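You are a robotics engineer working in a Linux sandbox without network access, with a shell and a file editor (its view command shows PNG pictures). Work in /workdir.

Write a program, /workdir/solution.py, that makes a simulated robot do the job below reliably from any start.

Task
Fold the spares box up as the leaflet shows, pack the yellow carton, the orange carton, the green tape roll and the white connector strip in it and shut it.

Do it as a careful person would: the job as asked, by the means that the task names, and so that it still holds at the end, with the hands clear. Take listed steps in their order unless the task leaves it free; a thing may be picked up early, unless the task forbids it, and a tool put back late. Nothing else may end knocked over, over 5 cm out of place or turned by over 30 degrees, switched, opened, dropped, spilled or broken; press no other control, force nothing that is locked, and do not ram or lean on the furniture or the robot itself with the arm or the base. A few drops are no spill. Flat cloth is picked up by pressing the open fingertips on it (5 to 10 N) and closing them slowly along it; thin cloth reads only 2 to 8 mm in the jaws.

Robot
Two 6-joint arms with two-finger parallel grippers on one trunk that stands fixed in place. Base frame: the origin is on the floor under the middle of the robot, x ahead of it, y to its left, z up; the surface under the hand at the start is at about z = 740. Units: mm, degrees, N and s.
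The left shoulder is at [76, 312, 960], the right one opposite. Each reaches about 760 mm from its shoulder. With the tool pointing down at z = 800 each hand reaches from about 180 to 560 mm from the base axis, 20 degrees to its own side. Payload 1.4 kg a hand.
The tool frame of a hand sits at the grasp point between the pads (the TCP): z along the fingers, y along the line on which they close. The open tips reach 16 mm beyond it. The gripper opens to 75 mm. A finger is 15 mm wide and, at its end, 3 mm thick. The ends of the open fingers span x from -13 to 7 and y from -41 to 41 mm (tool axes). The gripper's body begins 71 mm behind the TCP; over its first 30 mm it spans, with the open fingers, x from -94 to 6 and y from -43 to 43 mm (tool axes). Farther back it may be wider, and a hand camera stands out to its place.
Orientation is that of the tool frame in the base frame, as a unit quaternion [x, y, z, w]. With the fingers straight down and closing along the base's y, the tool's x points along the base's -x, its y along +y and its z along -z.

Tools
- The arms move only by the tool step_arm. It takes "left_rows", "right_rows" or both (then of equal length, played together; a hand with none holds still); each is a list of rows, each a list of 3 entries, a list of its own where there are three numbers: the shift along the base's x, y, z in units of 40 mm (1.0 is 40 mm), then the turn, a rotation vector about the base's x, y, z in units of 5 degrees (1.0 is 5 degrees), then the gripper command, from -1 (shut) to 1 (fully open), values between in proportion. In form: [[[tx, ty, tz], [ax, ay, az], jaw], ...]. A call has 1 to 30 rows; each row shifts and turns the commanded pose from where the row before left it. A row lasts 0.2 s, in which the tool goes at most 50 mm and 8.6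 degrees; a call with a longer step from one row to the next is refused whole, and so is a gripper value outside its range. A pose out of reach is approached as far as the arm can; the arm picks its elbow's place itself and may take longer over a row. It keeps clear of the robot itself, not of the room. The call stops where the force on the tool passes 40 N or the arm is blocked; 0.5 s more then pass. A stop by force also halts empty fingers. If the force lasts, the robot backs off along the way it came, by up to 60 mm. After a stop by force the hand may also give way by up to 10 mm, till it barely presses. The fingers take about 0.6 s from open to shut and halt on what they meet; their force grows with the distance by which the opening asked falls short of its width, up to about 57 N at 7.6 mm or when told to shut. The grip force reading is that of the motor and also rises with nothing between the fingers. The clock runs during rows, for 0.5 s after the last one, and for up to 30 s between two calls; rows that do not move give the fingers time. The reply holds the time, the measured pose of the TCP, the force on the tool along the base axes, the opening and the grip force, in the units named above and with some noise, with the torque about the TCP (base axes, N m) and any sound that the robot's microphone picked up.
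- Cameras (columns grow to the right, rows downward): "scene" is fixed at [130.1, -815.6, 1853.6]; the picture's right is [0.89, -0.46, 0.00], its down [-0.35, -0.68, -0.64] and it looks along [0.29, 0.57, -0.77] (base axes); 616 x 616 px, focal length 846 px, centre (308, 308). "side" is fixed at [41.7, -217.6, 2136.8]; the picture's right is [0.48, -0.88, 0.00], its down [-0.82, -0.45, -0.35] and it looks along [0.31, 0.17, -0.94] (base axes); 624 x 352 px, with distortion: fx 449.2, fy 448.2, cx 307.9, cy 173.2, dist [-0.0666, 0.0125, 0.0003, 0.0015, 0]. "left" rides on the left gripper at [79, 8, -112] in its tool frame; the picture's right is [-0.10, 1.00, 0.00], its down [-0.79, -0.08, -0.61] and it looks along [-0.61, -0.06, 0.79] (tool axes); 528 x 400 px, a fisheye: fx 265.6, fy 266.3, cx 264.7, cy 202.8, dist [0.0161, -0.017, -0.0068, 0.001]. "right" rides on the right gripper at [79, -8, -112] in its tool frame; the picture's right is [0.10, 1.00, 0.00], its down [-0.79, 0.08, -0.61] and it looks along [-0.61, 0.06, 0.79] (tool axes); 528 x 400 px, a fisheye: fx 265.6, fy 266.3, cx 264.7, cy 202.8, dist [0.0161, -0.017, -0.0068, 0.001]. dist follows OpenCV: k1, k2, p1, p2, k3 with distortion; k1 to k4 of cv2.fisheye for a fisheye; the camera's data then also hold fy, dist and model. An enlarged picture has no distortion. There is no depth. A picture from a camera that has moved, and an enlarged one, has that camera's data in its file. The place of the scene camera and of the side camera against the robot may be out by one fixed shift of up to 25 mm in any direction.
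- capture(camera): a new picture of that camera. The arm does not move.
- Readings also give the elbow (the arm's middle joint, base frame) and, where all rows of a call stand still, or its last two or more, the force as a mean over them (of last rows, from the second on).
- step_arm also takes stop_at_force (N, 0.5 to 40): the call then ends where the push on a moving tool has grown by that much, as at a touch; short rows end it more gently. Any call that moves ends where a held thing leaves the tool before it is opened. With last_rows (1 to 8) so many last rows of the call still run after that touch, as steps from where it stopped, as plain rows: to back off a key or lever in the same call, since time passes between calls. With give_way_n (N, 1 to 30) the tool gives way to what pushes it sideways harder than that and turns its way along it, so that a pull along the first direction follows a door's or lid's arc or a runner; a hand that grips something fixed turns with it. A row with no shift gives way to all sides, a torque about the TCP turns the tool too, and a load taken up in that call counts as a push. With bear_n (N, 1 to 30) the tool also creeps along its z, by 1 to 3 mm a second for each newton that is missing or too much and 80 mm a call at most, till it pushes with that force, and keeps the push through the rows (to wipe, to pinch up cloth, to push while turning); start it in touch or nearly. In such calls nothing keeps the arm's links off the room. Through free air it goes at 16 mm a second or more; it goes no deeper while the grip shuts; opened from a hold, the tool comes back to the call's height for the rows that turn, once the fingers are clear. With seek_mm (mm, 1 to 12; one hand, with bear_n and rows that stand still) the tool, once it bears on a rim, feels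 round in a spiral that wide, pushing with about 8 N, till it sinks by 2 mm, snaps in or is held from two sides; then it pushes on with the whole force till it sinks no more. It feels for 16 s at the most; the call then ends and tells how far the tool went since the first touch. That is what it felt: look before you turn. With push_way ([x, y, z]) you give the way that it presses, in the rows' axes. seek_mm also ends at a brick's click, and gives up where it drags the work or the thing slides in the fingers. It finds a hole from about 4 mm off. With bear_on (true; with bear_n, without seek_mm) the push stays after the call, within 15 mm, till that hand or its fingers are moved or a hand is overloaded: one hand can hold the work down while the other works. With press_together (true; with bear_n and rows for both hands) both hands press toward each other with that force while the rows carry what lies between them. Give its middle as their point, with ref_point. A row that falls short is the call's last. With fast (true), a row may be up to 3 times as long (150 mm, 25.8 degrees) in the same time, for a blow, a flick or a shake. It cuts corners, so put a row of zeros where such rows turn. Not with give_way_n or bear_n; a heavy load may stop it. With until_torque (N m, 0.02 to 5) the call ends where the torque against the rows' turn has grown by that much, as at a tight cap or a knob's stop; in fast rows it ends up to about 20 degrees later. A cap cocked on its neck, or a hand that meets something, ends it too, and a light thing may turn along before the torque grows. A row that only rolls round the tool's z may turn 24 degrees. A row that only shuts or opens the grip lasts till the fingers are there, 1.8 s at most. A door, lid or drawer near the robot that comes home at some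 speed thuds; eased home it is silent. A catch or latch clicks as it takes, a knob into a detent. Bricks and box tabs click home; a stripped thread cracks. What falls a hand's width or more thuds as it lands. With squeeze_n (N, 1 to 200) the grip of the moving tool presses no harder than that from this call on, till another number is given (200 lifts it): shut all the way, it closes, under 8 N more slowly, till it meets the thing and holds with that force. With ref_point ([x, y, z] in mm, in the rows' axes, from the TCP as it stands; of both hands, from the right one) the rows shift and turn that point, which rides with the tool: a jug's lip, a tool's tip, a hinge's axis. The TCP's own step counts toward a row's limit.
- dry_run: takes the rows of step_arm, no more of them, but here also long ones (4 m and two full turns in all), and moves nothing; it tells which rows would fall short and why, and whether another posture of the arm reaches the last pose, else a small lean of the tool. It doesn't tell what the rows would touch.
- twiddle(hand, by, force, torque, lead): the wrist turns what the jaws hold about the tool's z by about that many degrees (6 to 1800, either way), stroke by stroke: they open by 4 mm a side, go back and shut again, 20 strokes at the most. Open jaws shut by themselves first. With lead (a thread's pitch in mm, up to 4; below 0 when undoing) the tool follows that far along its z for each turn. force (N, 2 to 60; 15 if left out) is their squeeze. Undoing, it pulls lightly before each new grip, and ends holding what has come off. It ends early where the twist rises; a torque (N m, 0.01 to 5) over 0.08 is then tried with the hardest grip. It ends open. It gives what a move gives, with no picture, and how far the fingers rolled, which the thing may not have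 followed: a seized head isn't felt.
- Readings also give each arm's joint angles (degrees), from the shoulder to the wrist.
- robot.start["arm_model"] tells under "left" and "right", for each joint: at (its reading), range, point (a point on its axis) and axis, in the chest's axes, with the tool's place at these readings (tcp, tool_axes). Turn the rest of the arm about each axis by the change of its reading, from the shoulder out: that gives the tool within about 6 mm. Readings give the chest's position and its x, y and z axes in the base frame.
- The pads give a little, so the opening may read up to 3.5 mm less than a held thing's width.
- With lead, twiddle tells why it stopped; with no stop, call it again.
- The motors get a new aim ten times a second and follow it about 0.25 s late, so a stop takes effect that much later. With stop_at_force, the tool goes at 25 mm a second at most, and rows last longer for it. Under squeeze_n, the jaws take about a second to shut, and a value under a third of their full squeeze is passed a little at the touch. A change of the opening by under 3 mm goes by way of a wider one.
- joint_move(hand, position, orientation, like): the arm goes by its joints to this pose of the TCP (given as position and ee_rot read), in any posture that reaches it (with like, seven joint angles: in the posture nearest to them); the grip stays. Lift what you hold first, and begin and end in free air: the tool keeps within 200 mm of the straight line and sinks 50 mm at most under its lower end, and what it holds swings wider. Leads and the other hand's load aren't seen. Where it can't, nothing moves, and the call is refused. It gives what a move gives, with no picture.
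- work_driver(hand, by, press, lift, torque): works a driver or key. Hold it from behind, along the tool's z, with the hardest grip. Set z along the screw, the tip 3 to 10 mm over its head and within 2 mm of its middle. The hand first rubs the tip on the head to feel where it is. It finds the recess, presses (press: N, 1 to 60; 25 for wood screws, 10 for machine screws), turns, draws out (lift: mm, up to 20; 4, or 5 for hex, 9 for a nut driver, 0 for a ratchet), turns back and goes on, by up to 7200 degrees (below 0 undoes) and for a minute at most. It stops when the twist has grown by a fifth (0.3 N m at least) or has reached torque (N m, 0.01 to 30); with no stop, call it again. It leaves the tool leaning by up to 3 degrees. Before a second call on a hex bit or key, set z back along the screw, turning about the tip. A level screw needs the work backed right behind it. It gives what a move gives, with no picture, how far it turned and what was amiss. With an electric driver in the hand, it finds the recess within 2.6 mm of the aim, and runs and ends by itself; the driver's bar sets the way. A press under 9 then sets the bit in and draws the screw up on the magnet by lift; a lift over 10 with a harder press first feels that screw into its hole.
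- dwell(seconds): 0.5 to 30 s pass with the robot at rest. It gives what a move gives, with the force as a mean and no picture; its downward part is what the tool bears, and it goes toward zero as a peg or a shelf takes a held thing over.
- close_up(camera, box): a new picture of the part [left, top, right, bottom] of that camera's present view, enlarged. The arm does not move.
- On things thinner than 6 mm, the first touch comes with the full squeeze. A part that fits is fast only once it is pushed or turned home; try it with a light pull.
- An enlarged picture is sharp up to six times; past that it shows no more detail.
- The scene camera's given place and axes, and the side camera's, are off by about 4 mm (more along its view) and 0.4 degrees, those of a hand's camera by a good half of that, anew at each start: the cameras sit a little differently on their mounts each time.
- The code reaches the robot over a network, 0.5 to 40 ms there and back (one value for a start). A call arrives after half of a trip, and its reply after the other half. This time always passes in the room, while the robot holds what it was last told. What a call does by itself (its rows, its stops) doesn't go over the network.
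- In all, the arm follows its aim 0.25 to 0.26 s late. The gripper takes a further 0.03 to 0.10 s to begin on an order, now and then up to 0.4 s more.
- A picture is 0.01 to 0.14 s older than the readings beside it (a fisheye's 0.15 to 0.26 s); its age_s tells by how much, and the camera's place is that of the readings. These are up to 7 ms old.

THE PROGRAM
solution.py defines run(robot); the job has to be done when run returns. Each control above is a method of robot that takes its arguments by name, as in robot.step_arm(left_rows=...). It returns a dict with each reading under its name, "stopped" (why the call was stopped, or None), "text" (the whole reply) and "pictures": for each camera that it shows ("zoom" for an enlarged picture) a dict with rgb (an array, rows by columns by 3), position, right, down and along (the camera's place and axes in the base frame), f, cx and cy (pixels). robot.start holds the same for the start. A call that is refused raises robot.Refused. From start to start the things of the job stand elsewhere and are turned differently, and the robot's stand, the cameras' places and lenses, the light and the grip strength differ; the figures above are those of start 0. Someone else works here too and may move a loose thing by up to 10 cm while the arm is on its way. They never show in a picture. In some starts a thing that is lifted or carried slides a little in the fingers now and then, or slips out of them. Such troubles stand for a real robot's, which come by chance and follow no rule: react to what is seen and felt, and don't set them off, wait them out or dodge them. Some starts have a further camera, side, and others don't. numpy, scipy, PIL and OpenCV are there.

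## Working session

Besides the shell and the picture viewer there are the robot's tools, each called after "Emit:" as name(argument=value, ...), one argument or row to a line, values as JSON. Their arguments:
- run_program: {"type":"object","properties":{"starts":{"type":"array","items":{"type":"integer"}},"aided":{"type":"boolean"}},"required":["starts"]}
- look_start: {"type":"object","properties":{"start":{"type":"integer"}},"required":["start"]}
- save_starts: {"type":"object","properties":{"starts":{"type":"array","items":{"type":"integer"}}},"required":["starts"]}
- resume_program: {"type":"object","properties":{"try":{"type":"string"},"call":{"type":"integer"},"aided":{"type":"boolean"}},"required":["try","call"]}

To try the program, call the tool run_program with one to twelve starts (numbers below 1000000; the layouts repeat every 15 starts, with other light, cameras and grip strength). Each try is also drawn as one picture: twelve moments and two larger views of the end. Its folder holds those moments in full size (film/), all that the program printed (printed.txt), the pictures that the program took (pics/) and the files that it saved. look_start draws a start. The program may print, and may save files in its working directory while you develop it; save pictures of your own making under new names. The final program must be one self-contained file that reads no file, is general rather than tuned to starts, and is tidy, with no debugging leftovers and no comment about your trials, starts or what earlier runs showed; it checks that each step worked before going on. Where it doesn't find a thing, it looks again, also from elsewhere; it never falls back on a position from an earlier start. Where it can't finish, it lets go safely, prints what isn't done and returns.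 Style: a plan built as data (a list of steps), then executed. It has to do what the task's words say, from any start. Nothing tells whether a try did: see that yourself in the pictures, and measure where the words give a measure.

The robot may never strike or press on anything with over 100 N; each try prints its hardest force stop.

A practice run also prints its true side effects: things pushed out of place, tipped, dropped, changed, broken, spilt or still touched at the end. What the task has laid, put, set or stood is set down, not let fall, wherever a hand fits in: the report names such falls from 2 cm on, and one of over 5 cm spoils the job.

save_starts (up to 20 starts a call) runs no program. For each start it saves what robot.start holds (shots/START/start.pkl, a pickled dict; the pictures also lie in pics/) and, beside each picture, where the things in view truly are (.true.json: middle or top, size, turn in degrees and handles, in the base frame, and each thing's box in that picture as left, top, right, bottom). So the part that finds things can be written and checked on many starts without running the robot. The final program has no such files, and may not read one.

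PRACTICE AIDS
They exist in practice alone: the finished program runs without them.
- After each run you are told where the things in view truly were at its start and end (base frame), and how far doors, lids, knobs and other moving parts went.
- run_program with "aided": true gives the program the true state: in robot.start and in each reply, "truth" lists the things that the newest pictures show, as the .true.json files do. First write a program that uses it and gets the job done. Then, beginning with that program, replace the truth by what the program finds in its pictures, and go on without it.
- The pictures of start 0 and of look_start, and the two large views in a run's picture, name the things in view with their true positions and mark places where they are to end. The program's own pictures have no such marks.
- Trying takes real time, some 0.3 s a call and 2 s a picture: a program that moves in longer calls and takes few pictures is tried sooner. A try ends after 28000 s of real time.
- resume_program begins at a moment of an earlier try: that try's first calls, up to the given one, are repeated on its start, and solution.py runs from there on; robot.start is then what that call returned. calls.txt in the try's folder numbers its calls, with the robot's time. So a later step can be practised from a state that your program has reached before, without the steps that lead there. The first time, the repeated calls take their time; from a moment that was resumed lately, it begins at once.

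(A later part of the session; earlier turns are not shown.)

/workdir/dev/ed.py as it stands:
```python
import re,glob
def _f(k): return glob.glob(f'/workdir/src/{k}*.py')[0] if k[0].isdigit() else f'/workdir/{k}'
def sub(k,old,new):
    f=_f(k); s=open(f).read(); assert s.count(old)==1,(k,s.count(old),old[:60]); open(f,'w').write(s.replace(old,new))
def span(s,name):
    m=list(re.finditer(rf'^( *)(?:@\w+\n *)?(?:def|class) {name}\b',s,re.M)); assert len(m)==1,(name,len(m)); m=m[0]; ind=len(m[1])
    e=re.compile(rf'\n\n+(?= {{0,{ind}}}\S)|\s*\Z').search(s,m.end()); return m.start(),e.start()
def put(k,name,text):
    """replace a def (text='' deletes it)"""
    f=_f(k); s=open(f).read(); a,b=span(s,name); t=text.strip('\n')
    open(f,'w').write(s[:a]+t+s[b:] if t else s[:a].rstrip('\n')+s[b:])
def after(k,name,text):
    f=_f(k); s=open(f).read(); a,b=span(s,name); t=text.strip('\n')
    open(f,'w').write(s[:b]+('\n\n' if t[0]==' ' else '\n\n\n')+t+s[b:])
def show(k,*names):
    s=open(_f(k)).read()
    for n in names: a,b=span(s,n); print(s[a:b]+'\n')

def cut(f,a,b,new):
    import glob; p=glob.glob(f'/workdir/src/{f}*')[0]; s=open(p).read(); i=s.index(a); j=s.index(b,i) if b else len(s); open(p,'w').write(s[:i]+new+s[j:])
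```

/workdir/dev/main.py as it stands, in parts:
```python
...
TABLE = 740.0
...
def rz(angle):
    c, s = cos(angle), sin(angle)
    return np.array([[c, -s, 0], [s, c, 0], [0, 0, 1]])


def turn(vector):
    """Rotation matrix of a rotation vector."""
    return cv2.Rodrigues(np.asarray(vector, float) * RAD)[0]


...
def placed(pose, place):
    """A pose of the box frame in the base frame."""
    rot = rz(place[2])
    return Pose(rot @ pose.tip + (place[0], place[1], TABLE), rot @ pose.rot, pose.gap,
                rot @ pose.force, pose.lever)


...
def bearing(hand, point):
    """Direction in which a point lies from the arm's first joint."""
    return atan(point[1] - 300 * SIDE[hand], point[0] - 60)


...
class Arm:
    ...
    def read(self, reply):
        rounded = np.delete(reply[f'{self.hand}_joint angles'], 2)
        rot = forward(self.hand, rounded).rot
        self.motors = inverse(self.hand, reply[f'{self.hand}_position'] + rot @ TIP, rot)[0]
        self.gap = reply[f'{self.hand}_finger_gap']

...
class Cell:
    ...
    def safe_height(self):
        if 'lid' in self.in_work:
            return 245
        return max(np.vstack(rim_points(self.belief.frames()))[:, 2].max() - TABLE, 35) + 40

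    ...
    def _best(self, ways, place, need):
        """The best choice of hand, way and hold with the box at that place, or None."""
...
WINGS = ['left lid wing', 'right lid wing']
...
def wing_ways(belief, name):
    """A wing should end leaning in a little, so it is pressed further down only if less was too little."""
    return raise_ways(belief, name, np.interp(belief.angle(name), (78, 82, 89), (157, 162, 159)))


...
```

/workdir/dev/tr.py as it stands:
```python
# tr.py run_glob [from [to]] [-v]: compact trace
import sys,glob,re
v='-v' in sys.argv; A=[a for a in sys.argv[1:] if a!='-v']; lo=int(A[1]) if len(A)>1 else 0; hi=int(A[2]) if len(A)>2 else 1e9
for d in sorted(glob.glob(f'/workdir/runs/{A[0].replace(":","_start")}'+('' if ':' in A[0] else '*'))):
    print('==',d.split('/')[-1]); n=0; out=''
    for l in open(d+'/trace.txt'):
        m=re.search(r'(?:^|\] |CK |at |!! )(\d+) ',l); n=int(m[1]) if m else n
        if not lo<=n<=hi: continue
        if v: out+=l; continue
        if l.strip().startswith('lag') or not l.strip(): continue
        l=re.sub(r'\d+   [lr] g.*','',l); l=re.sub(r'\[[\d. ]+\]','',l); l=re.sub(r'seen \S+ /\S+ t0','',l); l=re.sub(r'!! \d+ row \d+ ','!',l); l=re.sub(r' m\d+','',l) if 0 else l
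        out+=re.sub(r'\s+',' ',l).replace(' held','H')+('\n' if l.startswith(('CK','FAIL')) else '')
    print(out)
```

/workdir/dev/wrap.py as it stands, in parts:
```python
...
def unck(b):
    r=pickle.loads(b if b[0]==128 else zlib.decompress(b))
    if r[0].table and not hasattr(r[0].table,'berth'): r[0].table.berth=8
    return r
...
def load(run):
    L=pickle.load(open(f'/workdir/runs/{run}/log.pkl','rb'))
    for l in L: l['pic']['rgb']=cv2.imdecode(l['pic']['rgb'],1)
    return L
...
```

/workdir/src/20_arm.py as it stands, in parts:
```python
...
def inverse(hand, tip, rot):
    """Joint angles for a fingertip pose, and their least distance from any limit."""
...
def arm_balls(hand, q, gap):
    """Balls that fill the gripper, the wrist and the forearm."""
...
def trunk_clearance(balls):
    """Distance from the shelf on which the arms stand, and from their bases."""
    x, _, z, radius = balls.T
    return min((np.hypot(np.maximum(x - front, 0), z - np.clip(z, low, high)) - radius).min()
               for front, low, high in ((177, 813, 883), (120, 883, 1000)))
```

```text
truly, at the start (base frame, mm): spares box middle [470.0, -282.0, 741.0], turned -6.0 degrees; yellow carton middle [394.0, 245.0, 749.0], turned -91.0 degrees; spares box inside top [471.0, -280.0, 743.0], turned -6.0 degrees; orange carton middle [607.0, 140.0, 749.0], turned 73.0 degrees; green tape roll middle [311.0, 117.0, 749.0], turned -114.0 degrees; white connector strip middle [508.0, 228.0, 748.0], turned 36.0 degrees; spares box left back ear middle [372.0, -165.0, 741.0], turned to 0.0 degrees (shut 90.0, open 0.0); spares box left lid wing middle [393.0, -63.0, 741.0], turned to 0.0 degrees (shut 90.0, open 0.0); spares box left side middle [360.0, -270.0, 741.0], turned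 to 0.0 degrees (shut 90.0, open 0.0); spares box back wall middle [482.0, -177.0, 741.0], turned to -0.0 degrees (shut 90.0, open 0.0); spares box lid middle [493.0, -77.0, 741.0], turned to 0.0 degrees (shut 90.0, open 0.0); spares box left front ear middle [349.0, -377.0, 741.0], turned to -0.0 degrees (shut 90.0, open 0.0); spares box lid flap middle [503.0, 19.0, 741.0], turned to 0.0 degrees (shut 90.0, open 0.0); spares box right back ear middle [592.0, -189.0, 741.0], turned to 0.0 degrees (shut 90.0, open 0.0); spares box front wall middle [459.0, -387.0, 741.0], turned to -0.0 degrees (shut 90.0, open 0.0); spares box right lid wing middle [593.0, -85.0, 741.0], turned to 0.0 degrees (shut 90.0, open 0.0)
truly, at the end (base frame, mm): spares box middle [443.0, -287.0, 741.0], turned -3.0 degrees; yellow carton middle [394.0, 245.0, 749.0], turned -91.0 degrees; spares box inside top [443.0, -285.0, 743.0], turned -3.0 degrees; orange carton middle [607.0, 140.0, 749.0], turned 73.0 degrees; green tape roll middle [311.0, 117.0, 749.0], turned -114.0 degrees; white connector strip middle [508.0, 228.0, 748.0], turned 36.0 degrees; rusty burr middle [355.0, 425.0, 755.0], turned -90.0 degrees; new burr middle [400.0, 355.0, 755.0], turned -90.0 degrees; spares box left back ear middle [387.0, -205.0, 766.0], turned to 89.1 degrees (shut 90.0, open 0.0); spares box left lid wing middle [354.0, -73.0, 742.0], turned to 0.6 degrees (shut 90.0, open 0.0); spares box lid middle [454.0, -81.0, 741.0], turned to -0.0 degrees (shut 90.0, open 0.0); spares box back wall middle [448.0, -181.0, 741.0], turned to -0.0 degrees (shut 90.0, open 0.0); spares box right back ear middle [507.0, -207.0, 766.0], turned to 79.3 degrees (shut 90.0, open 0.0); spares box lid flap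 middle [459.0, 15.0, 742.0], turned to 0.3 degrees (shut 90.0, open 0.0); spares box right lid wing middle [551.0, -83.0, 752.0], turned to 33.3 degrees (shut 90.0, open 0.0); coffee grinder middle [495.0, 515.0, 808.0], turned -90.0 degrees
truly, parts that move: spares box left back ear turns from 90 (shut) to 0 (open) degrees: 0 at the start, -4.5 to 150.6 on the way, 89.1 at the end; spares box left lid wing turns from 90 (shut) to 0 (open) degrees: 0 at the start, 0 to 0.7 on the way, 0.6 at the end; spares box left side turns from 90 (shut) to 0 (open) degrees: 0 at the start, 0 to 137.6 on the way, 89.7 at the end; spares box back wall turns from 90 (shut) to 0 (open) degrees: -0 at the start, -4.3 to 4.9 on the way, -0 at the end; spares box lid turns from 90 (shut) to 0 (open) degrees: 0 at the start, -0.1 to 4 on the way, -0 at the end; spares box left front ear turns from 90 (shut) to 0 (open) degrees: -0 at the start, -4.3 to 139.6 on the way, 89.6 at the end; spares box lid flap turns from 90 (shut) to 0 (open) degrees: 0 at the start, 0 to 0.3 on the way, 0.3 at the end; spares box right back ear turns from 90 (shut) to 0 (open) degrees: 0 at the start, -11.3 to 135.1 on the way, 79.3 at the end
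['CK 322 step 6']
FAILED at 349 the right lid wing is not to be seen
FAILED at 352 the right hand cannot rise over [ 514. -108.  844.]
FAILED at 355 the right hand cannot rise over [ 489. -108.  884.]
FAILED at 358 the right hand cannot rise over [ 464. -109.  924.]
FAILED at 361 the right hand cannot rise over [ 438. -110.  966.]
UNDONE 7 the right hand cannot rise over [ 438. -110.  966.]

start 291: the program ran to its end; ended at 1863 s after 789 calls; force stops 4, the hardest at 40 N; side effects: none; picture: runs/149_start291/film.png
truly, at the start (base frame, mm): spares box middle [521.0, -153.0, 741.0], turned 33.0 degrees; yellow carton middle [566.0, 127.0, 749.0], turned -19.0 degrees; spares box inside top [520.0, -151.0, 743.0], turned 33.0 degrees; orange carton middle [399.0, 267.0, 749.0], turned -93.0 degrees; green tape roll middle [502.0, 213.0, 749.0], turned 167.0 degrees; white connector strip middle [630.0, 299.0, 748.0], turned -80.0 degrees; spares box lid flap middle [355.0, 100.0, 741.0], turned to 0.0 degrees (shut 90.0, open 0.0); spares box left back ear middle [370.0, -125.0, 741.0], turned to 0.0 degrees (shut 90.0, open 0.0); spares box left lid wing middle [322.0, -33.0, 741.0], turned to 0.0 degrees (shut 90.0, open 0.0); spares box left side middle [428.0, -213.0, 741.0], turned to 0.0 degrees (shut 90.0, open 0.0); spares box back wall middle [463.0, -64.0, 741.0], turned to -0.0 degrees (shut 90.0, open 0.0); spares box lid middle [408.0, 20.0, 741.0], turned to -0.0 degrees (shut 90.0, open 0.0); spares box right lid wing middle [490.0, 78.0, 741.0], turned to 0.0 degrees (shut 90.0, open 0.0); new burr middle [450.0, 455.0, 755.0], turned -90.0 degrees; spares box left front ear middle [487.0, -303.0, 741.0], turned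 to -0.0 degrees (shut 90.0, open 0.0); spares box right back ear middle [555.0, -4.0, 741.0], turned to 0.0 degrees (shut 90.0, open 0.0)
truly, at the end (base frame, mm): spares box middle [459.0, -119.0, 741.0], turned 2.0 degrees; yellow carton middle [486.0, -82.0, 752.0], turned 0.0 degrees; spares box inside top [459.0, -117.0, 743.0], turned 2.0 degrees; orange carton middle [415.0, -79.0, 752.0], turned -87.0 degrees; green tape roll middle [429.0, -145.0, 752.0], turned 100.0 degrees; white connector strip middle [498.0, -137.0, 751.0], turned 122.0 degrees; rusty burr middle [405.0, 525.0, 755.0], turned -90.0 degrees; new burr middle [450.0, 455.0, 755.0], turned -90.0 degrees; brass thumb nut middle [405.0, 615.0, 747.0], turned -90.0 degrees; spares box left front ear middle [404.0, -199.0, 766.0], turned to 89.6 degrees (shut 90.0, open 0.0); spares box wall top middle [461.0, -197.0, 789.0], turned to 90.8 degrees (shut 90.0, open 0.0); ring burr middle [405.0, 690.0, 752.0], turned -90.0 degrees; spares box front wall middle [461.0, -200.0, 766.0], turned to 89.4 degrees (shut 90.0, open 0.0); spares box inner wall middle [461.0, -193.0, 766.0], turned to 88.4 degrees (shut 90.0, open 0.0); spares box lid flap middle [461.0, -189.0, 765.0], turned to 85.3 degrees (shut 90.0, open 0.0); coffee grinder middle [545.0, 615.0, 808.0], turned -90.0 degrees
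truly, parts that move: spares box lid flap turns from 90 (shut) to 0 (open) degrees: 0 at the start, 0 to 116 on the way, 85.3 at the end; spares box left back ear turns from 90 (shut) to 0 (open) degrees: 0 at the start, -16.7 to 152.7 on the way, 89.4 at the end; spares box left lid wing turns from 90 (shut) to 0 (open) degrees: 0 at the start, 0 to 151.9 on the way, 89.5 at the end; spares box left side turns from 90 (shut) to 0 (open) degrees: 0 at the start, 0 to 143.6 on the way, 89.5 at the end; spares box back wall turns from 90 (shut) to 0 (open) degrees: -0 at the start, -1.4 to 90.8 on the way, 87.5 at the end; spares box lid turns from 90 (shut) to 0 (open) degrees: -0 at the start, -0.2 to 94.3 on the way, 94.2 at the end; spares box right lid wing turns from 90 (shut) to 0 (open) degrees: 0 at the start, 0 to 154.2 on the way, 91.2 at the end; spares box left front ear turns from 90 (shut) to 0 (open) degrees: -0 at the start, -16.3 to 139 on the way, 89.6 at the end
['CK 789 step 13']

start 293: the program ran to its end; ended at 1939 s after 800 calls; force stops 0; side effects: none; picture: runs/149_start293/film.png
truly, at the start (base frame, mm): spares box middle [449.0, -314.0, 741.0], turned -15.0 degrees; yellow carton middle [283.0, 121.0, 749.0], turned -126.0 degrees; spares box inside top [449.0, -312.0, 743.0], turned -15.0 degrees; orange carton middle [642.0, 174.0, 749.0], turned -139.0 degrees; green tape roll middle [619.0, 99.0, 749.0], turned -11.0 degrees; white connector strip middle [515.0, 103.0, 748.0], turned 79.0 degrees; spares box left back ear middle [369.0, -184.0, 741.0], turned to 0.0 degrees (shut 90.0, open 0.0); spares box left side middle [341.0, -286.0, 741.0], turned to 0.0 degrees (shut 90.0, open 0.0);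 spares box back wall middle [475.0, -211.0, 741.0], turned to -0.0 degrees (shut 90.0, open 0.0); spares box left lid wing middle [405.0, -86.0, 741.0], turned to 0.0 degrees (shut 90.0, open 0.0); brass thumb nut middle [305.0, 465.0, 747.0], turned -90.0 degrees; rusty burr middle [305.0, 375.0, 755.0], turned -90.0 degrees; spares box left front ear middle [314.0, -389.0, 741.0], turned to -0.0 degrees (shut 90.0, open 0.0); ring burr middle [305.0, 540.0, 752.0], turned -90.0 degrees; coffee grinder middle [445.0, 465.0, 808.0], turned -90.0 degrees; spares box lid middle [501.0, -114.0, 741.0], turned to 0.0 degrees (shut 90.0, open 0.0)
truly, at the end (base frame, mm): spares box middle [361.0, -171.0, 741.0], turned -14.0 degrees; yellow carton middle [317.0, -195.0, 752.0], turned 165.0 degrees; spares box inside top [361.0, -169.0, 743.0], turned -14.0 degrees; orange carton middle [395.0, -142.0, 752.0], turned -13.0 degrees; green tape roll middle [388.0, -203.0, 752.0], turned 107.0 degrees; white connector strip middle [324.0, -119.0, 751.0], turned -104.0 degrees; brass thumb nut middle [305.0, 465.0, 747.0], turned -90.0 degrees; rusty burr middle [305.0, 375.0, 755.0], turned -90.0 degrees; ring burr middle [305.0, 540.0, 752.0], turned -90.0 degrees; coffee grinder middle [445.0, 465.0, 808.0], turned -90.0 degrees; new burr middle [350.0, 305.0, 755.0], turned -90.0 degrees; spares box wall top middle [342.0, -247.0, 789.0], turned to 90.8 degrees (shut 90.0, open 0.0); spares box left front ear middle [286.0, -233.0, 766.0], turned to 89.6 degrees (shut 90.0, open 0.0); spares box front wall middle [341.0, -250.0, 766.0], turned to 89.4 degrees (shut 90.0, open 0.0); spares box inner wall middle [343.0, -243.0, 766.0], turned to 88.4 degrees (shut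 90.0, open 0.0); spares box lid flap middle [344.0, -239.0, 763.0], turned to 84.7 degrees (shut 90.0, open 0.0)
truly, parts that move: spares box left back ear turns from 90 (shut) to 0 (open) degrees: 0 at the start, -7.1 to 153.1 on the way, 89.4 at the end; spares box left side turns from 90 (shut) to 0 (open) degrees: 0 at the start, 0 to 139.5 on the way, 89.7 at the end; spares box back wall turns from 90 (shut) to 0 (open) degrees: -0 at the start, -3.3 to 90.7 on the way, 87.5 at the end; spares box left lid wing turns from 90 (shut) to 0 (open) degrees: 0 at the start, 0 to 154.9 on the way, 91.1 at the end; spares box left front ear turns from 90 (shut) to 0 (open) degrees: -0 at the start, -6.8 to 139.1 on the way, 89.6 at the end; spares box lid turns from 90 (shut) to 0 (open) degrees: 0 at the start, -1.1 to 95 on the way, 94.9 at the end; spares box inner wall turns from 90 (shut) to 0 (open) degrees: 0 at the start, -0.1 to 111.3 on the way, 88.4 at the end; spares box wall top turns from 90 (shut) to 0 (open) degrees: -0 at the start, -3 to 94.1 on the way, 90.8 at the end
['CK 800 step 13']

start 294: the program ran to its end; ended at 1816 s after 757 calls; force stops 0; side effects: none; picture: runs/149_start294/film.png
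truly, at the start (base frame, mm): spares box middle [418.0, -276.0, 741.0], turned -22.0 degrees; yellow carton middle [521.0, 165.0, 749.0], turned -141.0 degrees; spares box inside top [418.0, -274.0, 743.0], turned -22.0 degrees; orange carton middle [353.0, 222.0, 749.0], turned -65.0 degrees; green tape roll middle [304.0, -20.0, 749.0], turned 19.0 degrees; white connector strip middle [407.0, 74.0, 748.0], turned -154.0 degrees; spares box left back ear middle [354.0, -137.0, 741.0], turned to 0.0 degrees (shut 90.0, open 0.0); spares box left side middle [315.0, -235.0, 741.0], turned to 0.0 degrees (shut 90.0, open 0.0); spares box left lid wing middle [402.0, -44.0, 741.0], turned to 0.0 degrees (shut 90.0, open 0.0); spares box back wall middle [457.0, -177.0, 741.0], turned to -0.0 degrees (shut 90.0, open 0.0); spares box lid flap middle [529.0, 5.0, 741.0], turned to 0.0 degrees (shut 90.0, open 0.0); spares box left front ear middle [276.0, -335.0, 741.0], turned to -0.0 degrees (shut 90.0, open 0.0); new burr middle [350.0, 305.0, 755.0], turned -90.0 degrees; spares box lid middle [494.0, -84.0, 741.0], turned to 0.0 degrees (shut 90.0, open 0.0); spares box front wall middle [379.0, -374.0, 741.0], turned to -0.0 degrees (shut 90.0, open 0.0); scrap tray middle [490.0, 300.0, 751.0], turned -90.0 degrees
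truly, at the end (base frame, mm): spares box middle [319.0, -191.0, 741.0], turned -3.0 degrees; yellow carton middle [353.0, -141.0, 752.0], turned 175.0 degrees; spares box inside top [319.0, -189.0, 743.0], turned -3.0 degrees; orange carton middle [288.0, -225.0, 752.0], turned 178.0 degrees; green tape roll middle [352.0, -218.0, 752.0], turned -32.0 degrees; rusty burr middle [305.0, 375.0, 755.0], turned -90.0 degrees; brass thumb nut middle [305.0, 465.0, 747.0], turned -90.0 degrees; spares box wall top middle [314.0, -269.0, 789.0], turned to 93.1 degrees (shut 90.0, open 0.0); coffee grinder middle [445.0, 465.0, 808.0], turned -90.0 degrees; spares box left front ear middle [257.0, -266.0, 766.0], turned to 89.6 degrees (shut 90.0, open 0.0); new burr middle [350.0, 305.0, 755.0], turned -90.0 degrees; spares box front wall middle [314.0, -273.0, 766.0], turned to 89.4 degrees (shut 90.0, open 0.0); spares box inner wall middle [314.0, -266.0, 765.0], turned to 86.0 degrees (shut 90.0, open 0.0); spares box lid flap middle [315.0, -261.0, 765.0], turned to 85.2 degrees (shut 90.0, open 0.0); spares box right front ear middle [371.0, -273.0, 766.0], turned to 89.6 degrees (shut 90.0, open 0.0); spares box lid middle [319.0, -184.0, 787.0], turned to 94.4 degrees (shut 90.0, open 0.0)
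truly, parts that move: spares box left back ear turns from 90 (shut) to 0 (open) degrees: 0 at the start, -16.8 to 154.1 on the way, 89.4 at the end; spares box left side turns from 90 (shut) to 0 (open) degrees: 0 at the start, -0.1 to 143.6 on the way, 89.6 at the end; spares box left lid wing turns from 90 (shut) to 0 (open) degrees: 0 at the start, 0 to 156.6 on the way, 92.4 at the end; spares box back wall turns from 90 (shut) to 0 (open) degrees: -0 at the start, -1.6 to 90.9 on the way, 87.5 at the end; spares box lid flap turns from 90 (shut) to 0 (open) degrees: 0 at the start, 0 to 116.5 on the way, 85.2 at the end; spares box left front ear turns from 90 (shut) to 0 (open) degrees: -0 at the start, -16.5 to 139.4 on the way, 89.6 at the end; spares box lid turns from 90 (shut) to 0 (open) degrees: 0 at the start, -0.3 to 94.4 on the way, 94.4 at the end; spares box front wall turns from 90 (shut) to 0 (open) degrees: -0 at the start, -0.3 to 90.6 on the way, 89.4 at the end
['CK 757 step 13']

start 295: the program ran to its end; ended at 1642 s after 676 calls; force stops 0; side effects: none; picture: runs/149_start295/film.png
truly, at the start (base frame, mm): spares box middle [406.0, -265.0, 741.0], turned -2.0 degrees; yellow carton middle [363.0, 164.0, 749.0], turned -159.0 degrees; spares box inside top [406.0, -264.0, 743.0], turned -2.0 degrees; orange carton middle [494.0, 104.0, 749.0], turned -81.0 degrees; green tape roll middle [266.0, -46.0, 749.0], turned -94.0 degrees; white connector strip middle [290.0, 187.0, 748.0], turned -113.0 degrees; spares box left back ear middle [299.0, -156.0, 741.0], turned to 0.0 degrees (shut 90.0, open 0.0); spares box back wall middle [409.0, -160.0, 741.0], turned to -0.0 degrees (shut 90.0, open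 0.0); spares box left side middle [295.0, -261.0, 741.0], turned to 0.0 degrees (shut 90.0, open 0.0); spares box left lid wing middle [313.0, -52.0, 741.0], turned to 0.0 degrees (shut 90.0, open 0.0); spares box lid middle [413.0, -59.0, 741.0], turned to 0.0 degrees (shut 90.0, open 0.0); spares box right back ear middle [520.0, -164.0, 741.0], turned to 0.0 degrees (shut 90.0, open 0.0); spares box right side middle [516.0, -269.0, 741.0], turned to 0.0 degrees (shut 90.0, open 0.0); spares box left front ear middle [291.0, -369.0, 741.0], turned to -0.0 degrees (shut 90.0, open 0.0); spares box front wall middle [402.0, -371.0, 741.0], turned to -0.0 degrees (shut 90.0, open 0.0); spares box lid flap middle [416.0, 37.0, 741.0], turned to 0.0 degrees (shut 90.0, open 0.0)
truly, at the end (base frame, mm): spares box middle [376.0, -143.0, 741.0], turned -3.0 degrees; yellow carton middle [354.0, -175.0, 752.0], turned 176.0 degrees; spares box inside top [376.0, -142.0, 743.0], turned -3.0 degrees; green tape roll middle [410.0, -98.0, 752.0], turned 115.0 degrees; white connector strip middle [423.0, -170.0, 751.0], turned -94.0 degrees; rusty burr middle [305.0, 375.0, 755.0], turned -90.0 degrees; brass thumb nut middle [305.0, 465.0, 747.0], turned -90.0 degrees; ring burr middle [305.0, 540.0, 752.0], turned -90.0 degrees; coffee grinder middle [445.0, 465.0, 808.0], turned -90.0 degrees; new burr middle [350.0, 305.0, 755.0], turned -90.0 degrees; spares box wall top middle [372.0, -222.0, 789.0], turned to 92.1 degrees (shut 90.0, open 0.0); spares box left front ear middle [315.0, -218.0, 766.0], turned to 89.6 degrees (shut 90.0, open 0.0); spares box front wall middle [372.0, -225.0, 766.0], turned to 89.4 degrees (shut 90.0, open 0.0); spares box inner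 wall middle [372.0, -218.0, 766.0], turned to 87.1 degrees (shut 90.0, open 0.0); spares box lid flap middle [372.0, -213.0, 764.0], turned to 84.9 degrees (shut 90.0, open 0.0); hopper lid middle [420.0, 625.0, 754.0], turned -90.0 degrees
truly, parts that move: spares box left back ear turns from 90 (shut) to 0 (open) degrees: 0 at the start, -21.2 to 153.6 on the way, 89.4 at the end; spares box back wall turns from 90 (shut) to 0 (open) degrees: -0 at the start, -5.8 to 90.8 on the way, 87.5 at the end; spares box left side turns from 90 (shut) to 0 (open) degrees: 0 at the start, 0 to 145.3 on the way, 89.9 at the end; spares box left lid wing turns from 90 (shut) to 0 (open) degrees: 0 at the start, 0 to 164.7 on the way, 97.5 at the end; spares box lid turns from 90 (shut) to 0 (open) degrees: 0 at the start, -0.3 to 94.8 on the way, 94.8 at the end; spares box right back ear turns from 90 (shut) to 0 (open) degrees: 0 at the start, -10.8 to 139.7 on the way, 89.4 at the end; spares box right side turns from 90 (shut) to 0 (open) degrees: 0 at the start, 0 to 141.2 on the way, 89.6 at the end; spares box left front ear turns from 90 (shut) to 0 (open) degrees: -0 at the start, -20.9 to 139.4 on the way, 89.6 at the end
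['CK 676 step 13']

start 298: the program ran to its end; ended at 1728 s after 719 calls; force stops 0; side effects: none; picture: runs/149_start298/film.png
truly, at the start (base frame, mm): spares box middle [417.0, -60.0, 741.0], turned -160.0 degrees; yellow carton middle [424.0, 275.0, 749.0], turned 62.0 degrees; spares box inside top [417.0, -62.0, 743.0], turned -160.0 degrees; orange carton middle [338.0, 176.0, 749.0], turned 48.0 degrees; green tape roll middle [539.0, 280.0, 749.0], turned -80.0 degrees; white connector strip middle [645.0, 115.0, 748.0], turned 134.0 degrees; spares box right side middle [313.0, -98.0, 741.0], turned to 0.0 degrees (shut 90.0, open 0.0); spares box right back ear middle [349.0, -197.0, 741.0], turned to 0.0 degrees (shut 90.0, open 0.0); spares box right front ear middle [276.0, 3.0, 741.0], turned to -0.0 degrees (shut 90.0, open 0.0); spares box back wall middle [453.0, -160.0, 741.0], turned to -0.0 degrees (shut 90.0, open 0.0); spares box front wall middle [380.0, 39.0, 741.0], turned to -0.0 degrees (shut 90.0, open 0.0); spares box wall top middle [371.0, 65.0, 741.0], turned to -0.0 degrees (shut 90.0, open 0.0); spares box inner wall middle [361.0, 90.0, 741.0], turned to 0.0 degrees (shut 90.0, open 0.0); spares box right lid wing middle [394.0, -291.0, 741.0], turned to 0.0 degrees (shut 90.0, open 0.0); spares box left side middle [520.0, -22.0, 741.0], turned to 0.0 degrees (shut 90.0, open 0.0); spares box lid middle [488.0, -254.0, 741.0], turned to 0.0 degrees (shut 90.0, open 0.0)
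truly, at the end (base frame, mm): spares box middle [454.0, 9.0, 741.0], turned 179.0 degrees; yellow carton middle [488.0, 39.0, 752.0], turned 1.0 degrees; spares box inside top [454.0, 7.0, 743.0], turned 179.0 degrees; orange carton middle [411.0, 32.0, 752.0], turned -89.0 degrees; green tape roll middle [422.0, -32.0, 752.0], turned 80.0 degrees; white connector strip middle [504.0, -29.0, 751.0], turned 88.0 degrees; rusty burr middle [355.0, 525.0, 755.0], turned -90.0 degrees; new burr middle [400.0, 455.0, 755.0], turned -90.0 degrees; brass thumb nut middle [355.0, 615.0, 747.0], turned -90.0 degrees; coffee grinder middle [495.0, 615.0, 808.0], turned -90.0 degrees; scrap tray middle [540.0, 450.0, 751.0], turned -90.0 degrees; ring burr middle [355.0, 690.0, 752.0], turned -90.0 degrees; spares box right front ear middle [397.0, 88.0, 766.0], turned to 89.6 degrees (shut 90.0, open 0.0); spares box wall top middle [455.0, 87.0, 789.0], turned to 91.6 degrees (shut 90.0, open 0.0); spares box front wall middle [455.0, 90.0, 766.0], turned to 89.4 degrees (shut 90.0, open 0.0); spares box right back ear middle [393.0, -69.0, 765.0], turned to 89.4 degrees (shut 90.0, open 0.0)
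truly, parts that move: spares box right side turns from 90 (shut) to 0 (open) degrees: 0 at the start, 0 to 143.5 on the way, 90 at the end; spares box right back ear turns from 90 (shut) to 0 (open) degrees: 0 at the start, -16.4 to 152.2 on the way, 89.4 at the end; spares box right front ear turns from 90 (shut) to 0 (open) degrees: -0 at the start, -15.9 to 140.3 on the way, 89.6 at the end; spares box back wall turns from 90 (shut) to 0 (open) degrees: -0 at the start, -1.2 to 91 on the way, 87.5 at the end; spares box front wall turns from 90 (shut) to 0 (open) degrees: -0 at the start, -0.9 to 90.6 on the way, 89.4 at the end; spares box wall top turns from 90 (shut) to 0 (open) degrees: -0 at the start, -2.4 to 93.1 on the way, 91.6 at the end; spares box inner wall turns from 90 (shut) to 0 (open) degrees: 0 at the start, -0.1 to 111.1 on the way, 87.6 at the end; spares box right lid wing turns from 90 (shut) to 0 (open) degrees: 0 at the start, 0 to 151.2 on the way, 88.2 at the end
['CK 719 step 13']
```

```bash
cd /workdir/dev; cp -r ../src /tmp/src_bak16; python3 tr.py 149:290 322 400 -v | cut -c1-400; python3 tr.py 149:287 380 600 | cut -c1-1500;  cd ../runs; for d in 149_*; do grep -A1 -E "^\[[lr] fw m(55|48|40) held" $d/trace.txt | grep -v "^CK\|^--" | tr '\n' ' ' | sed -E 's/g[0-9]+\/[0-9]+N//g; s/ (lfe|rfe|ls|rs)=?[-0-9/?]+//g; s/ +/ /g; s/\[[0-9. ]+\]//g; s/ held//' | cut -c1-260 | sed "s/^/${d/_start/:} /"; done;  python3 - <<'EOF'
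import glob,re
for d in sorted(glob.glob('149_*')):
    for l in open(d+'/trace.txt').read().split('\n'):
        p=l.split(' | ')
        if len(p)>12:
            k=[i for i,x in enumerate(p) if x.startswith('g7')][-3:][0]
            print(d.replace('_start',':'),re.search(r'\(.*?\)',p[0])[0],re.sub(r'g\d+/\d+N| lf\d+','',p[k]),end=' ;; ')
EOF
```

```text
== 149_start290
322 seen 460,-298,-11 /461,-288,-10 t0 fw=91/89 wt=88/94 iw=102/85 lfe=89/90 rfe=89/90 ls=89/? rs=90/? [159.5 182.3]
CK 322 step 6
[r slide 439,-297,-3 m20] 330   r g44/0N(-3,-3,-4) | g2/56N(-4,-3,-4) | g44/0N(4,-1,-1)
332 seen 438,-299,-4 /437,-289,-3 t0 l=0/? [178.6 266. ]
[r rlw m166] 349   r g43/0N(-2,-5,-5) rlw2 | g39/15N(-6,-5,-4) rlw4 | g38/14N(-8,-5,-6) rlw9 | g38/13N(-10,-5,-7) rlw16 | g38/10N(-13,-7,-9) rlw26 | g36/15N(-8,-4,-10) rlw62 | g55/0N(4,-5,3) rlw33

FAILED at 349 the right lid wing is not to be seen

FAILED at 352 the right hand cannot rise over [ 514. -108.  844.]

FAILED at 355 the right hand cannot rise over [ 489. -108.  884.]

FAILED at 358 the right hand cannot rise over [ 464. -109.  924.]

FAILED at 361 the right hand cannot rise over [ 438. -110.  966.]
UNDONE 7 the right hand cannot rise over [ 438. -110.  966.]

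== 149_start287
[r llw m71] 394 llw=9/12 [r llw m104] 411 llw=5/8 [r llw m92] 426 llw=17/19 [r llw m302] 438 llw=52/53 [l llw m457H] 456 llw=78/? [l llw m437H] 472 llw=88/? [r llw m455H] 496 llw=90/91 [r slide 451,-280,13 m20]  NOFIT 508 508 l=0/? [r rlw m168] 525 rlw=30/30 [r rlw m258] 543 rlw=56/59 FAILED at 543 the right lid wing does not stay folded 
549 rlw=56/? [l rlw m449H] 567 rlw=91/? CK 567 step 7 
[r lf m166] 588 lf=28/29 [l lf m336] 600 lf=59/60 CK 600 step 8 

149:1000 [r fw m55] 307 r (-1,-1,1) fw50 wt1 iw34 | (0,-2,1)F1,3,-1 fw77 wt-2 iw6 | (-1,9,2)F0,0,-3 fw87 wt10 iw13 | (1,-3,0)F0,-3,-5 fw60 wt86 iw-1 | (5,-4,1) fw51 wt50 iw10 309 seen 436,-251,0 /435,-253,0 t0 fw=51/51 wt=42/50 iw=21/10  
149:1010 [r fw m55] 301 r (0,2,-2) fw47 wt1 iw38 | (0,-2,1)F0,2,1 fw75 wt-2 iw8 | (0,5,1)F1,0,-1 fw76 wt12 iw23 | (1,2,-1)F1,-2,-2 fw63 wt72 iw14 | (2,0,-4) fw48 wt41 iw24 303 seen 455,-269,-7 /455,-262,-6 t0 fw=48/48 wt=42/41 iw=23/24  
149:270 [r fw m55] 302 r (-1,6,-2) fw52 wt2 iw36 | (0,0,0)F0,0,2 fw77 wt-2 iw5 | (0,6,1)F0,-2,2 fw82 wt12 iw17 | (-1,2,0)F0,-6,0 fw66 wt76 iw4 | (-1,4,-5) fw52 wt44 iw19 304 seen 425,-198,8 /428,-203,8 t0 fw=51/52 wt=40/44 iw=25/19  
149:278 [r fw m55] 316 r (0,2,0) fw51 wt1 iw34 | (2,-1,1)F-1,2,1 fw76 wt-2 iw5 | (2,12,1)F-1,-1,-1 fw90 wt10 iw6 | (1,-6,-1)F-1,-4,-3 fw54 wt86 iw5 | (2,-2,-1) fw52 wt50 iw14 318 seen 455,-312,-13 /445,-316,-13 t0 fw=52/52 wt=40/50 iw=27/14  
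149:285 [r fw m55] 301 r (0,4,-3) fw50 wt1 iw36 | (0,-1,0)F0,1,2 fw77 wt-4 iw8 | (0,5,1)F-1,-1,2 fw78 wt11 iw22 | (0,0,-1)F-1,-3,0 fw61 wt64 iw24 | (0,2,-5) fw50 wt36 iw25 303 seen 420,-197,10 /423,-204,9 t0 fw=49/50 wt=41/36 iw=23/25  
149:287 [r fw m55] 321 r (-2,-2,6) fw51 wt1 iw36 | (0,-1,0)F0,3,-2 fw76 wt-0 iw5 | (2,12,1)F0,-1,-2 fw88 wt12 iw9 | (1,-1,-1)F0,-4,-4 fw58 wt86 iw-0 | (2,-3,2) fw51 wt50 iw10 323 seen 441,-240,-1 /450,-235,0 t0 fw=50/51 wt=38/50 iw=26/10  
149:290 [r fw m55] 289 r (-1,-2,-2) fw50 wt1 iw32 | (0,-1,1)F1,3,1 fw77 wt-3 iw5 | (0,5,1)F1,0,-1 fw78 wt13 iw19 | (0,2,0)F2,-1,-1 fw63 wt72 iw12 | (3,-3,-4) fw51 wt41 iw19 291 seen 444,-291,-14 /447,-285,-13 t0 fw=50/51 wt=38/41 iw=25/19  
149:291 [r fw m55] 343 r (-1,-1,2) fw51 wt1 iw37 | (-1,-2,0)F1,3,-1 fw76 wt-3 iw9 | (0,7,2)F1,0,-2 fw80 wt11 iw19 | (0,-1,-1)F2,-4,-6 fw59 wt76 iw13 | (0,-2,1) fw51 wt43 iw20 345 seen 436,-140,11 /437,-146,10 t0 fw=51/51 wt=42/43 iw=23/20  
149:293 [r fw m55] 316 r (-1,4,1) fw52 wt1 iw31 | (-2,-1,0)F1,1,1 fw76 wt-3 iw5 | (2,7,1)F2,-1,-1 fw80 wt12 iw17 | (0,1,-1)F1,-3,-2 fw61 wt72 iw13 | (-1,2,-1) fw52 wt41 iw18 318 seen 462,-311,-15 /451,-315,-15 t0 fw=51/52 wt=38/41 iw=24/18  
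149:294 [r fw m40] 305 r (2,3,3) fw51 wt1 iw32 | (-1,-2,1)F0,3,-2 fw76 wt-3 iw9 | (-1,6,2)F1,0,-3 fw75 wt9 iw20 | (0,1,1)F1,-2,-7 fw52 wt66 iw16 | (1,2,1) fw50 wt37 iw26 307 seen 411,-248,-27 /406,-254,-28 t0 fw=50/50 wt=38/37 iw=26/26  
149:295 [r fw m55] 289 r (-2,0,-1) fw52 wt1 iw34 | (0,0,1)F0,2,1 fw77 wt-2 iw6 | (0,6,2)F0,-1,0 fw81 wt12 iw17 | (1,1,1)F0,-3,-3 fw64 wt75 iw7 | (0,1,-1) fw52 wt43 iw18 291 seen 425,-265,-2 /424,-268,-2 t0 fw=52/52 wt=40/43 iw=23/18  
149:298 [l fw m55] 273 l (-2,2,0) fw-0 wt4 iw35 | (1,4,0)F2,3,0 fw88 wt-2 iw16 | (-1,-1,-5) fw49 wt1 iw26 275 seen 398,-58,-179 /404,-58,-180 t0 fw=52/? wt=0/1 iw=24/26  [l fw m40 held] 314 l (1,4,0) fw48 wt1 iw26 | (1,-2,0)F-1,1,2 fw74 wt-2 iw10 | (1,6,1)F-1,-1,1 fw7
149:1000 (-3,0,1) (4,-3,6)F1,-5,-1 bw91 l56 ;; 149:1010 (-1,-3,-1) (4,-4,3)F1,-5,-1 bw91 l57 ;; 149:270 (0,-3,-6) (2,-4,4)F1,-5,-1 bw91 l53 ;; 149:278 (-3,0,0) (2,-4,4)F1,-6,-2 bw91 l59 ;; 149:285 (-3,-2,-2) (2,-5,4)F0,-6,-1 bw91 l56 ;; 149:287 (-4,-1,0) (2,-3,6)F-1,-4,-2 bw91 l58 ;; 149:291 (0,-2,0) (4,-3,3)F1,-5,-2 bw91 l57 ;; 149:293 (-5,-2,-2) (4,-3,4)F1,-5,-2 bw91 l59 ;; 149:294 (-3,-3,-2) (3,-6,4)F0,-5,-1 bw91 l55 ;; 149:295 (2,-2,-1) (2,-2,7)F0,-5,-2 bw91 l55 ;; 149:298 (3,-2,-4) (-5,-1,2)F-1,-6,-2 bw91 l59 ;; 
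```

```bash
cd /workdir/dev && export OMP_NUM_THREADS=1 OPENBLAS_NUM_THREADS=1 && cat ../src/20_arm.py | sed -n 1,100p | grep -n "JOINT_LOW\|JOINT_HIGH\|def \|TRUNK" ; python3 - <<'EOF'
from wrap import *
from ed import show
show('20','inverse','trunk_clearance')
c,tr=unck(pickle.load(open('/workdir/runs/149_start290/ck.pkl','rb'))[332])
ways=[w for n in WINGS for w in wing_ways(c.belief,n)]
ch=c._best(ways,c.belief.place,5); print(ch.hand,ch.way.merit,c.belief.place,c.safe_height())
L=pickle.load(open('/workdir/runs/149_start290/log.pkl','rb'))
for p in (ch.way.legs[0].poses[0],ch.way.legs[-2].poses[-1],ch.way.legs[-1].poses[-1]):
    p=placed(p,c.belief.place); q,m=inverse('right',p.tip,p.rot); print(p.tip,q,m,trunk_clearance(arm_balls('right',q,p.gap)))
tip=np.array([*p.tip[:2],TABLE+c.safe_height()]); axis=rz(bearing('right',tip))[:,1]
for lean in range(-60,41,10):
    q,m=inverse('right',tip,turn(axis*lean)@p.rot); print(lean,q,m,trunk_clearance(arm_balls('right',q,p.gap)))
EOF
```

```text
5:JOINT_LOW = np.array([-148.0, -88, 2, -88, 2, -118])
6:JOINT_HIGH = np.array([173.0, 118, 175, 88, 178, 118])
19:def forward(hand, q):
35:def inverse(hand, tip, rot):
52:    return q, min(stretch / 2, (q - JOINT_LOW).min(), (JOINT_HIGH - q).min())
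55:def joint_torques(chain, point, force):
60:def _row_of_balls(start, end, radius, count):
73:def hand_balls(tip, rot, gap):
81:def arm_balls(hand, q, gap):
90:def clearance(first, second):
94:def trunk_clearance(balls):
def inverse(hand, tip, rot):
    """Joint angles for a fingertip pose, and their least distance from any limit."""
    s = SIDE[hand]
    x, y, z = tip - rot @ WRIST_TO_TIP - (60, 300 * s, 960)
    azimuth = atan(y, x)
    m = rz(-azimuth) @ rot @ DOWN
    pitch = atan(m[0, 2], m[2, 2])
    lean = atan(-m[1, 2], math.hypot(m[1, 0], m[1, 1]))
    out = math.hypot(x, y) - 20 + 74 * sin(pitch)
    z += 74 * cos(pitch)
    bend = (out * out + z * z - UPPER_ARM ** 2 - FOREARM ** 2) / (2 * UPPER_ARM * FOREARM)
    bend = math.acos(min(1.0, max(-1.0, bend))) / RAD
    q2 = atan(out, z) - atan(FOREARM * sin(bend), UPPER_ARM + FOREARM * cos(bend))
    q3 = bend + 13.76
    q = np.array([-s * azimuth, q2, q3, pitch - q2 - q3 + 180, 90 + s * lean,
                  s * atan(m[1, 0], m[1, 1])])
    stretch = UPPER_ARM + FOREARM - math.hypot(out, z)
    return q, min(stretch / 2, (q - JOINT_LOW).min(), (JOINT_HIGH - q).min())

def trunk_clearance(balls):
    """Distance from the shelf on which the arms stand, and from their bases."""
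    x, _, z, radius = balls.T
    return min((np.hypot(np.maximum(x - front, 0), z - np.clip(z, low, high)) - radius).min()
               for front, low, high in ((177, 813, 883), (120, 883, 1000)))

right 166.04206341056343 [ 438.2 -299.4   -4.1] 89.9483508696328
[ 541.5 -109.2  758.6] [ 16.6  69.7  42.5  71.5  88.6 110.6] 7.432166625438853 163.17845198278724
[ 544.2 -109.4  758. ] [ 25.5  47.2 124.8 -44.2 114.1 107.6] 10.419854379474685 118.04147688253929
[ 535.3 -108.8  798.1] [ 21.8  36.5 103.2  14.  102.1 113. ] 5.022036869410343 161.39664074583604
-60 [  21.7   62.5  132.  -100.8  102.   113.1] -12.794224622012962 72.20340022362086
-50 [ 21.7  51.2 135.9 -83.4 102.  113.1] 4.577676056592736 75.8201443813897
-40 [ 21.7  40.8 135.9 -63.  102.  113. ] 4.960241390296517 91.5389660259298
-30 [ 21.7  33.1 131.8 -41.2 102.  113. ] 4.985589286944403 123.37447226118277
-20 [ 21.7  29.3 124.3 -19.9 102.1 113. ] 5.0044299861646095 139.23954021959904
-10 [ 21.8  29.3 113.9   0.4 102.1 113. ] 5.016443251064203 155.40701573678115
0 [ 21.8  32.7 101.   19.9 102.1 113. ] 5.022036869410343 163.61098019846318
10 [ 21.8  39.1  85.4  39.2 102.1 113. ] 5.022056205094472 159.9660804237758
20 [ 21.8  48.8  65.6  59.2 102.2 113. ] 5.017518470961733 155.91683921560823
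30 [ 21.8  65.7  32.8  85.1 102.2 113. ] 2.9097488392135062 154.50438440542197
40 [ 21.8  76.7  13.8 103.3 102.2 113. ] -17.960655403682324 156.5631047012036
```

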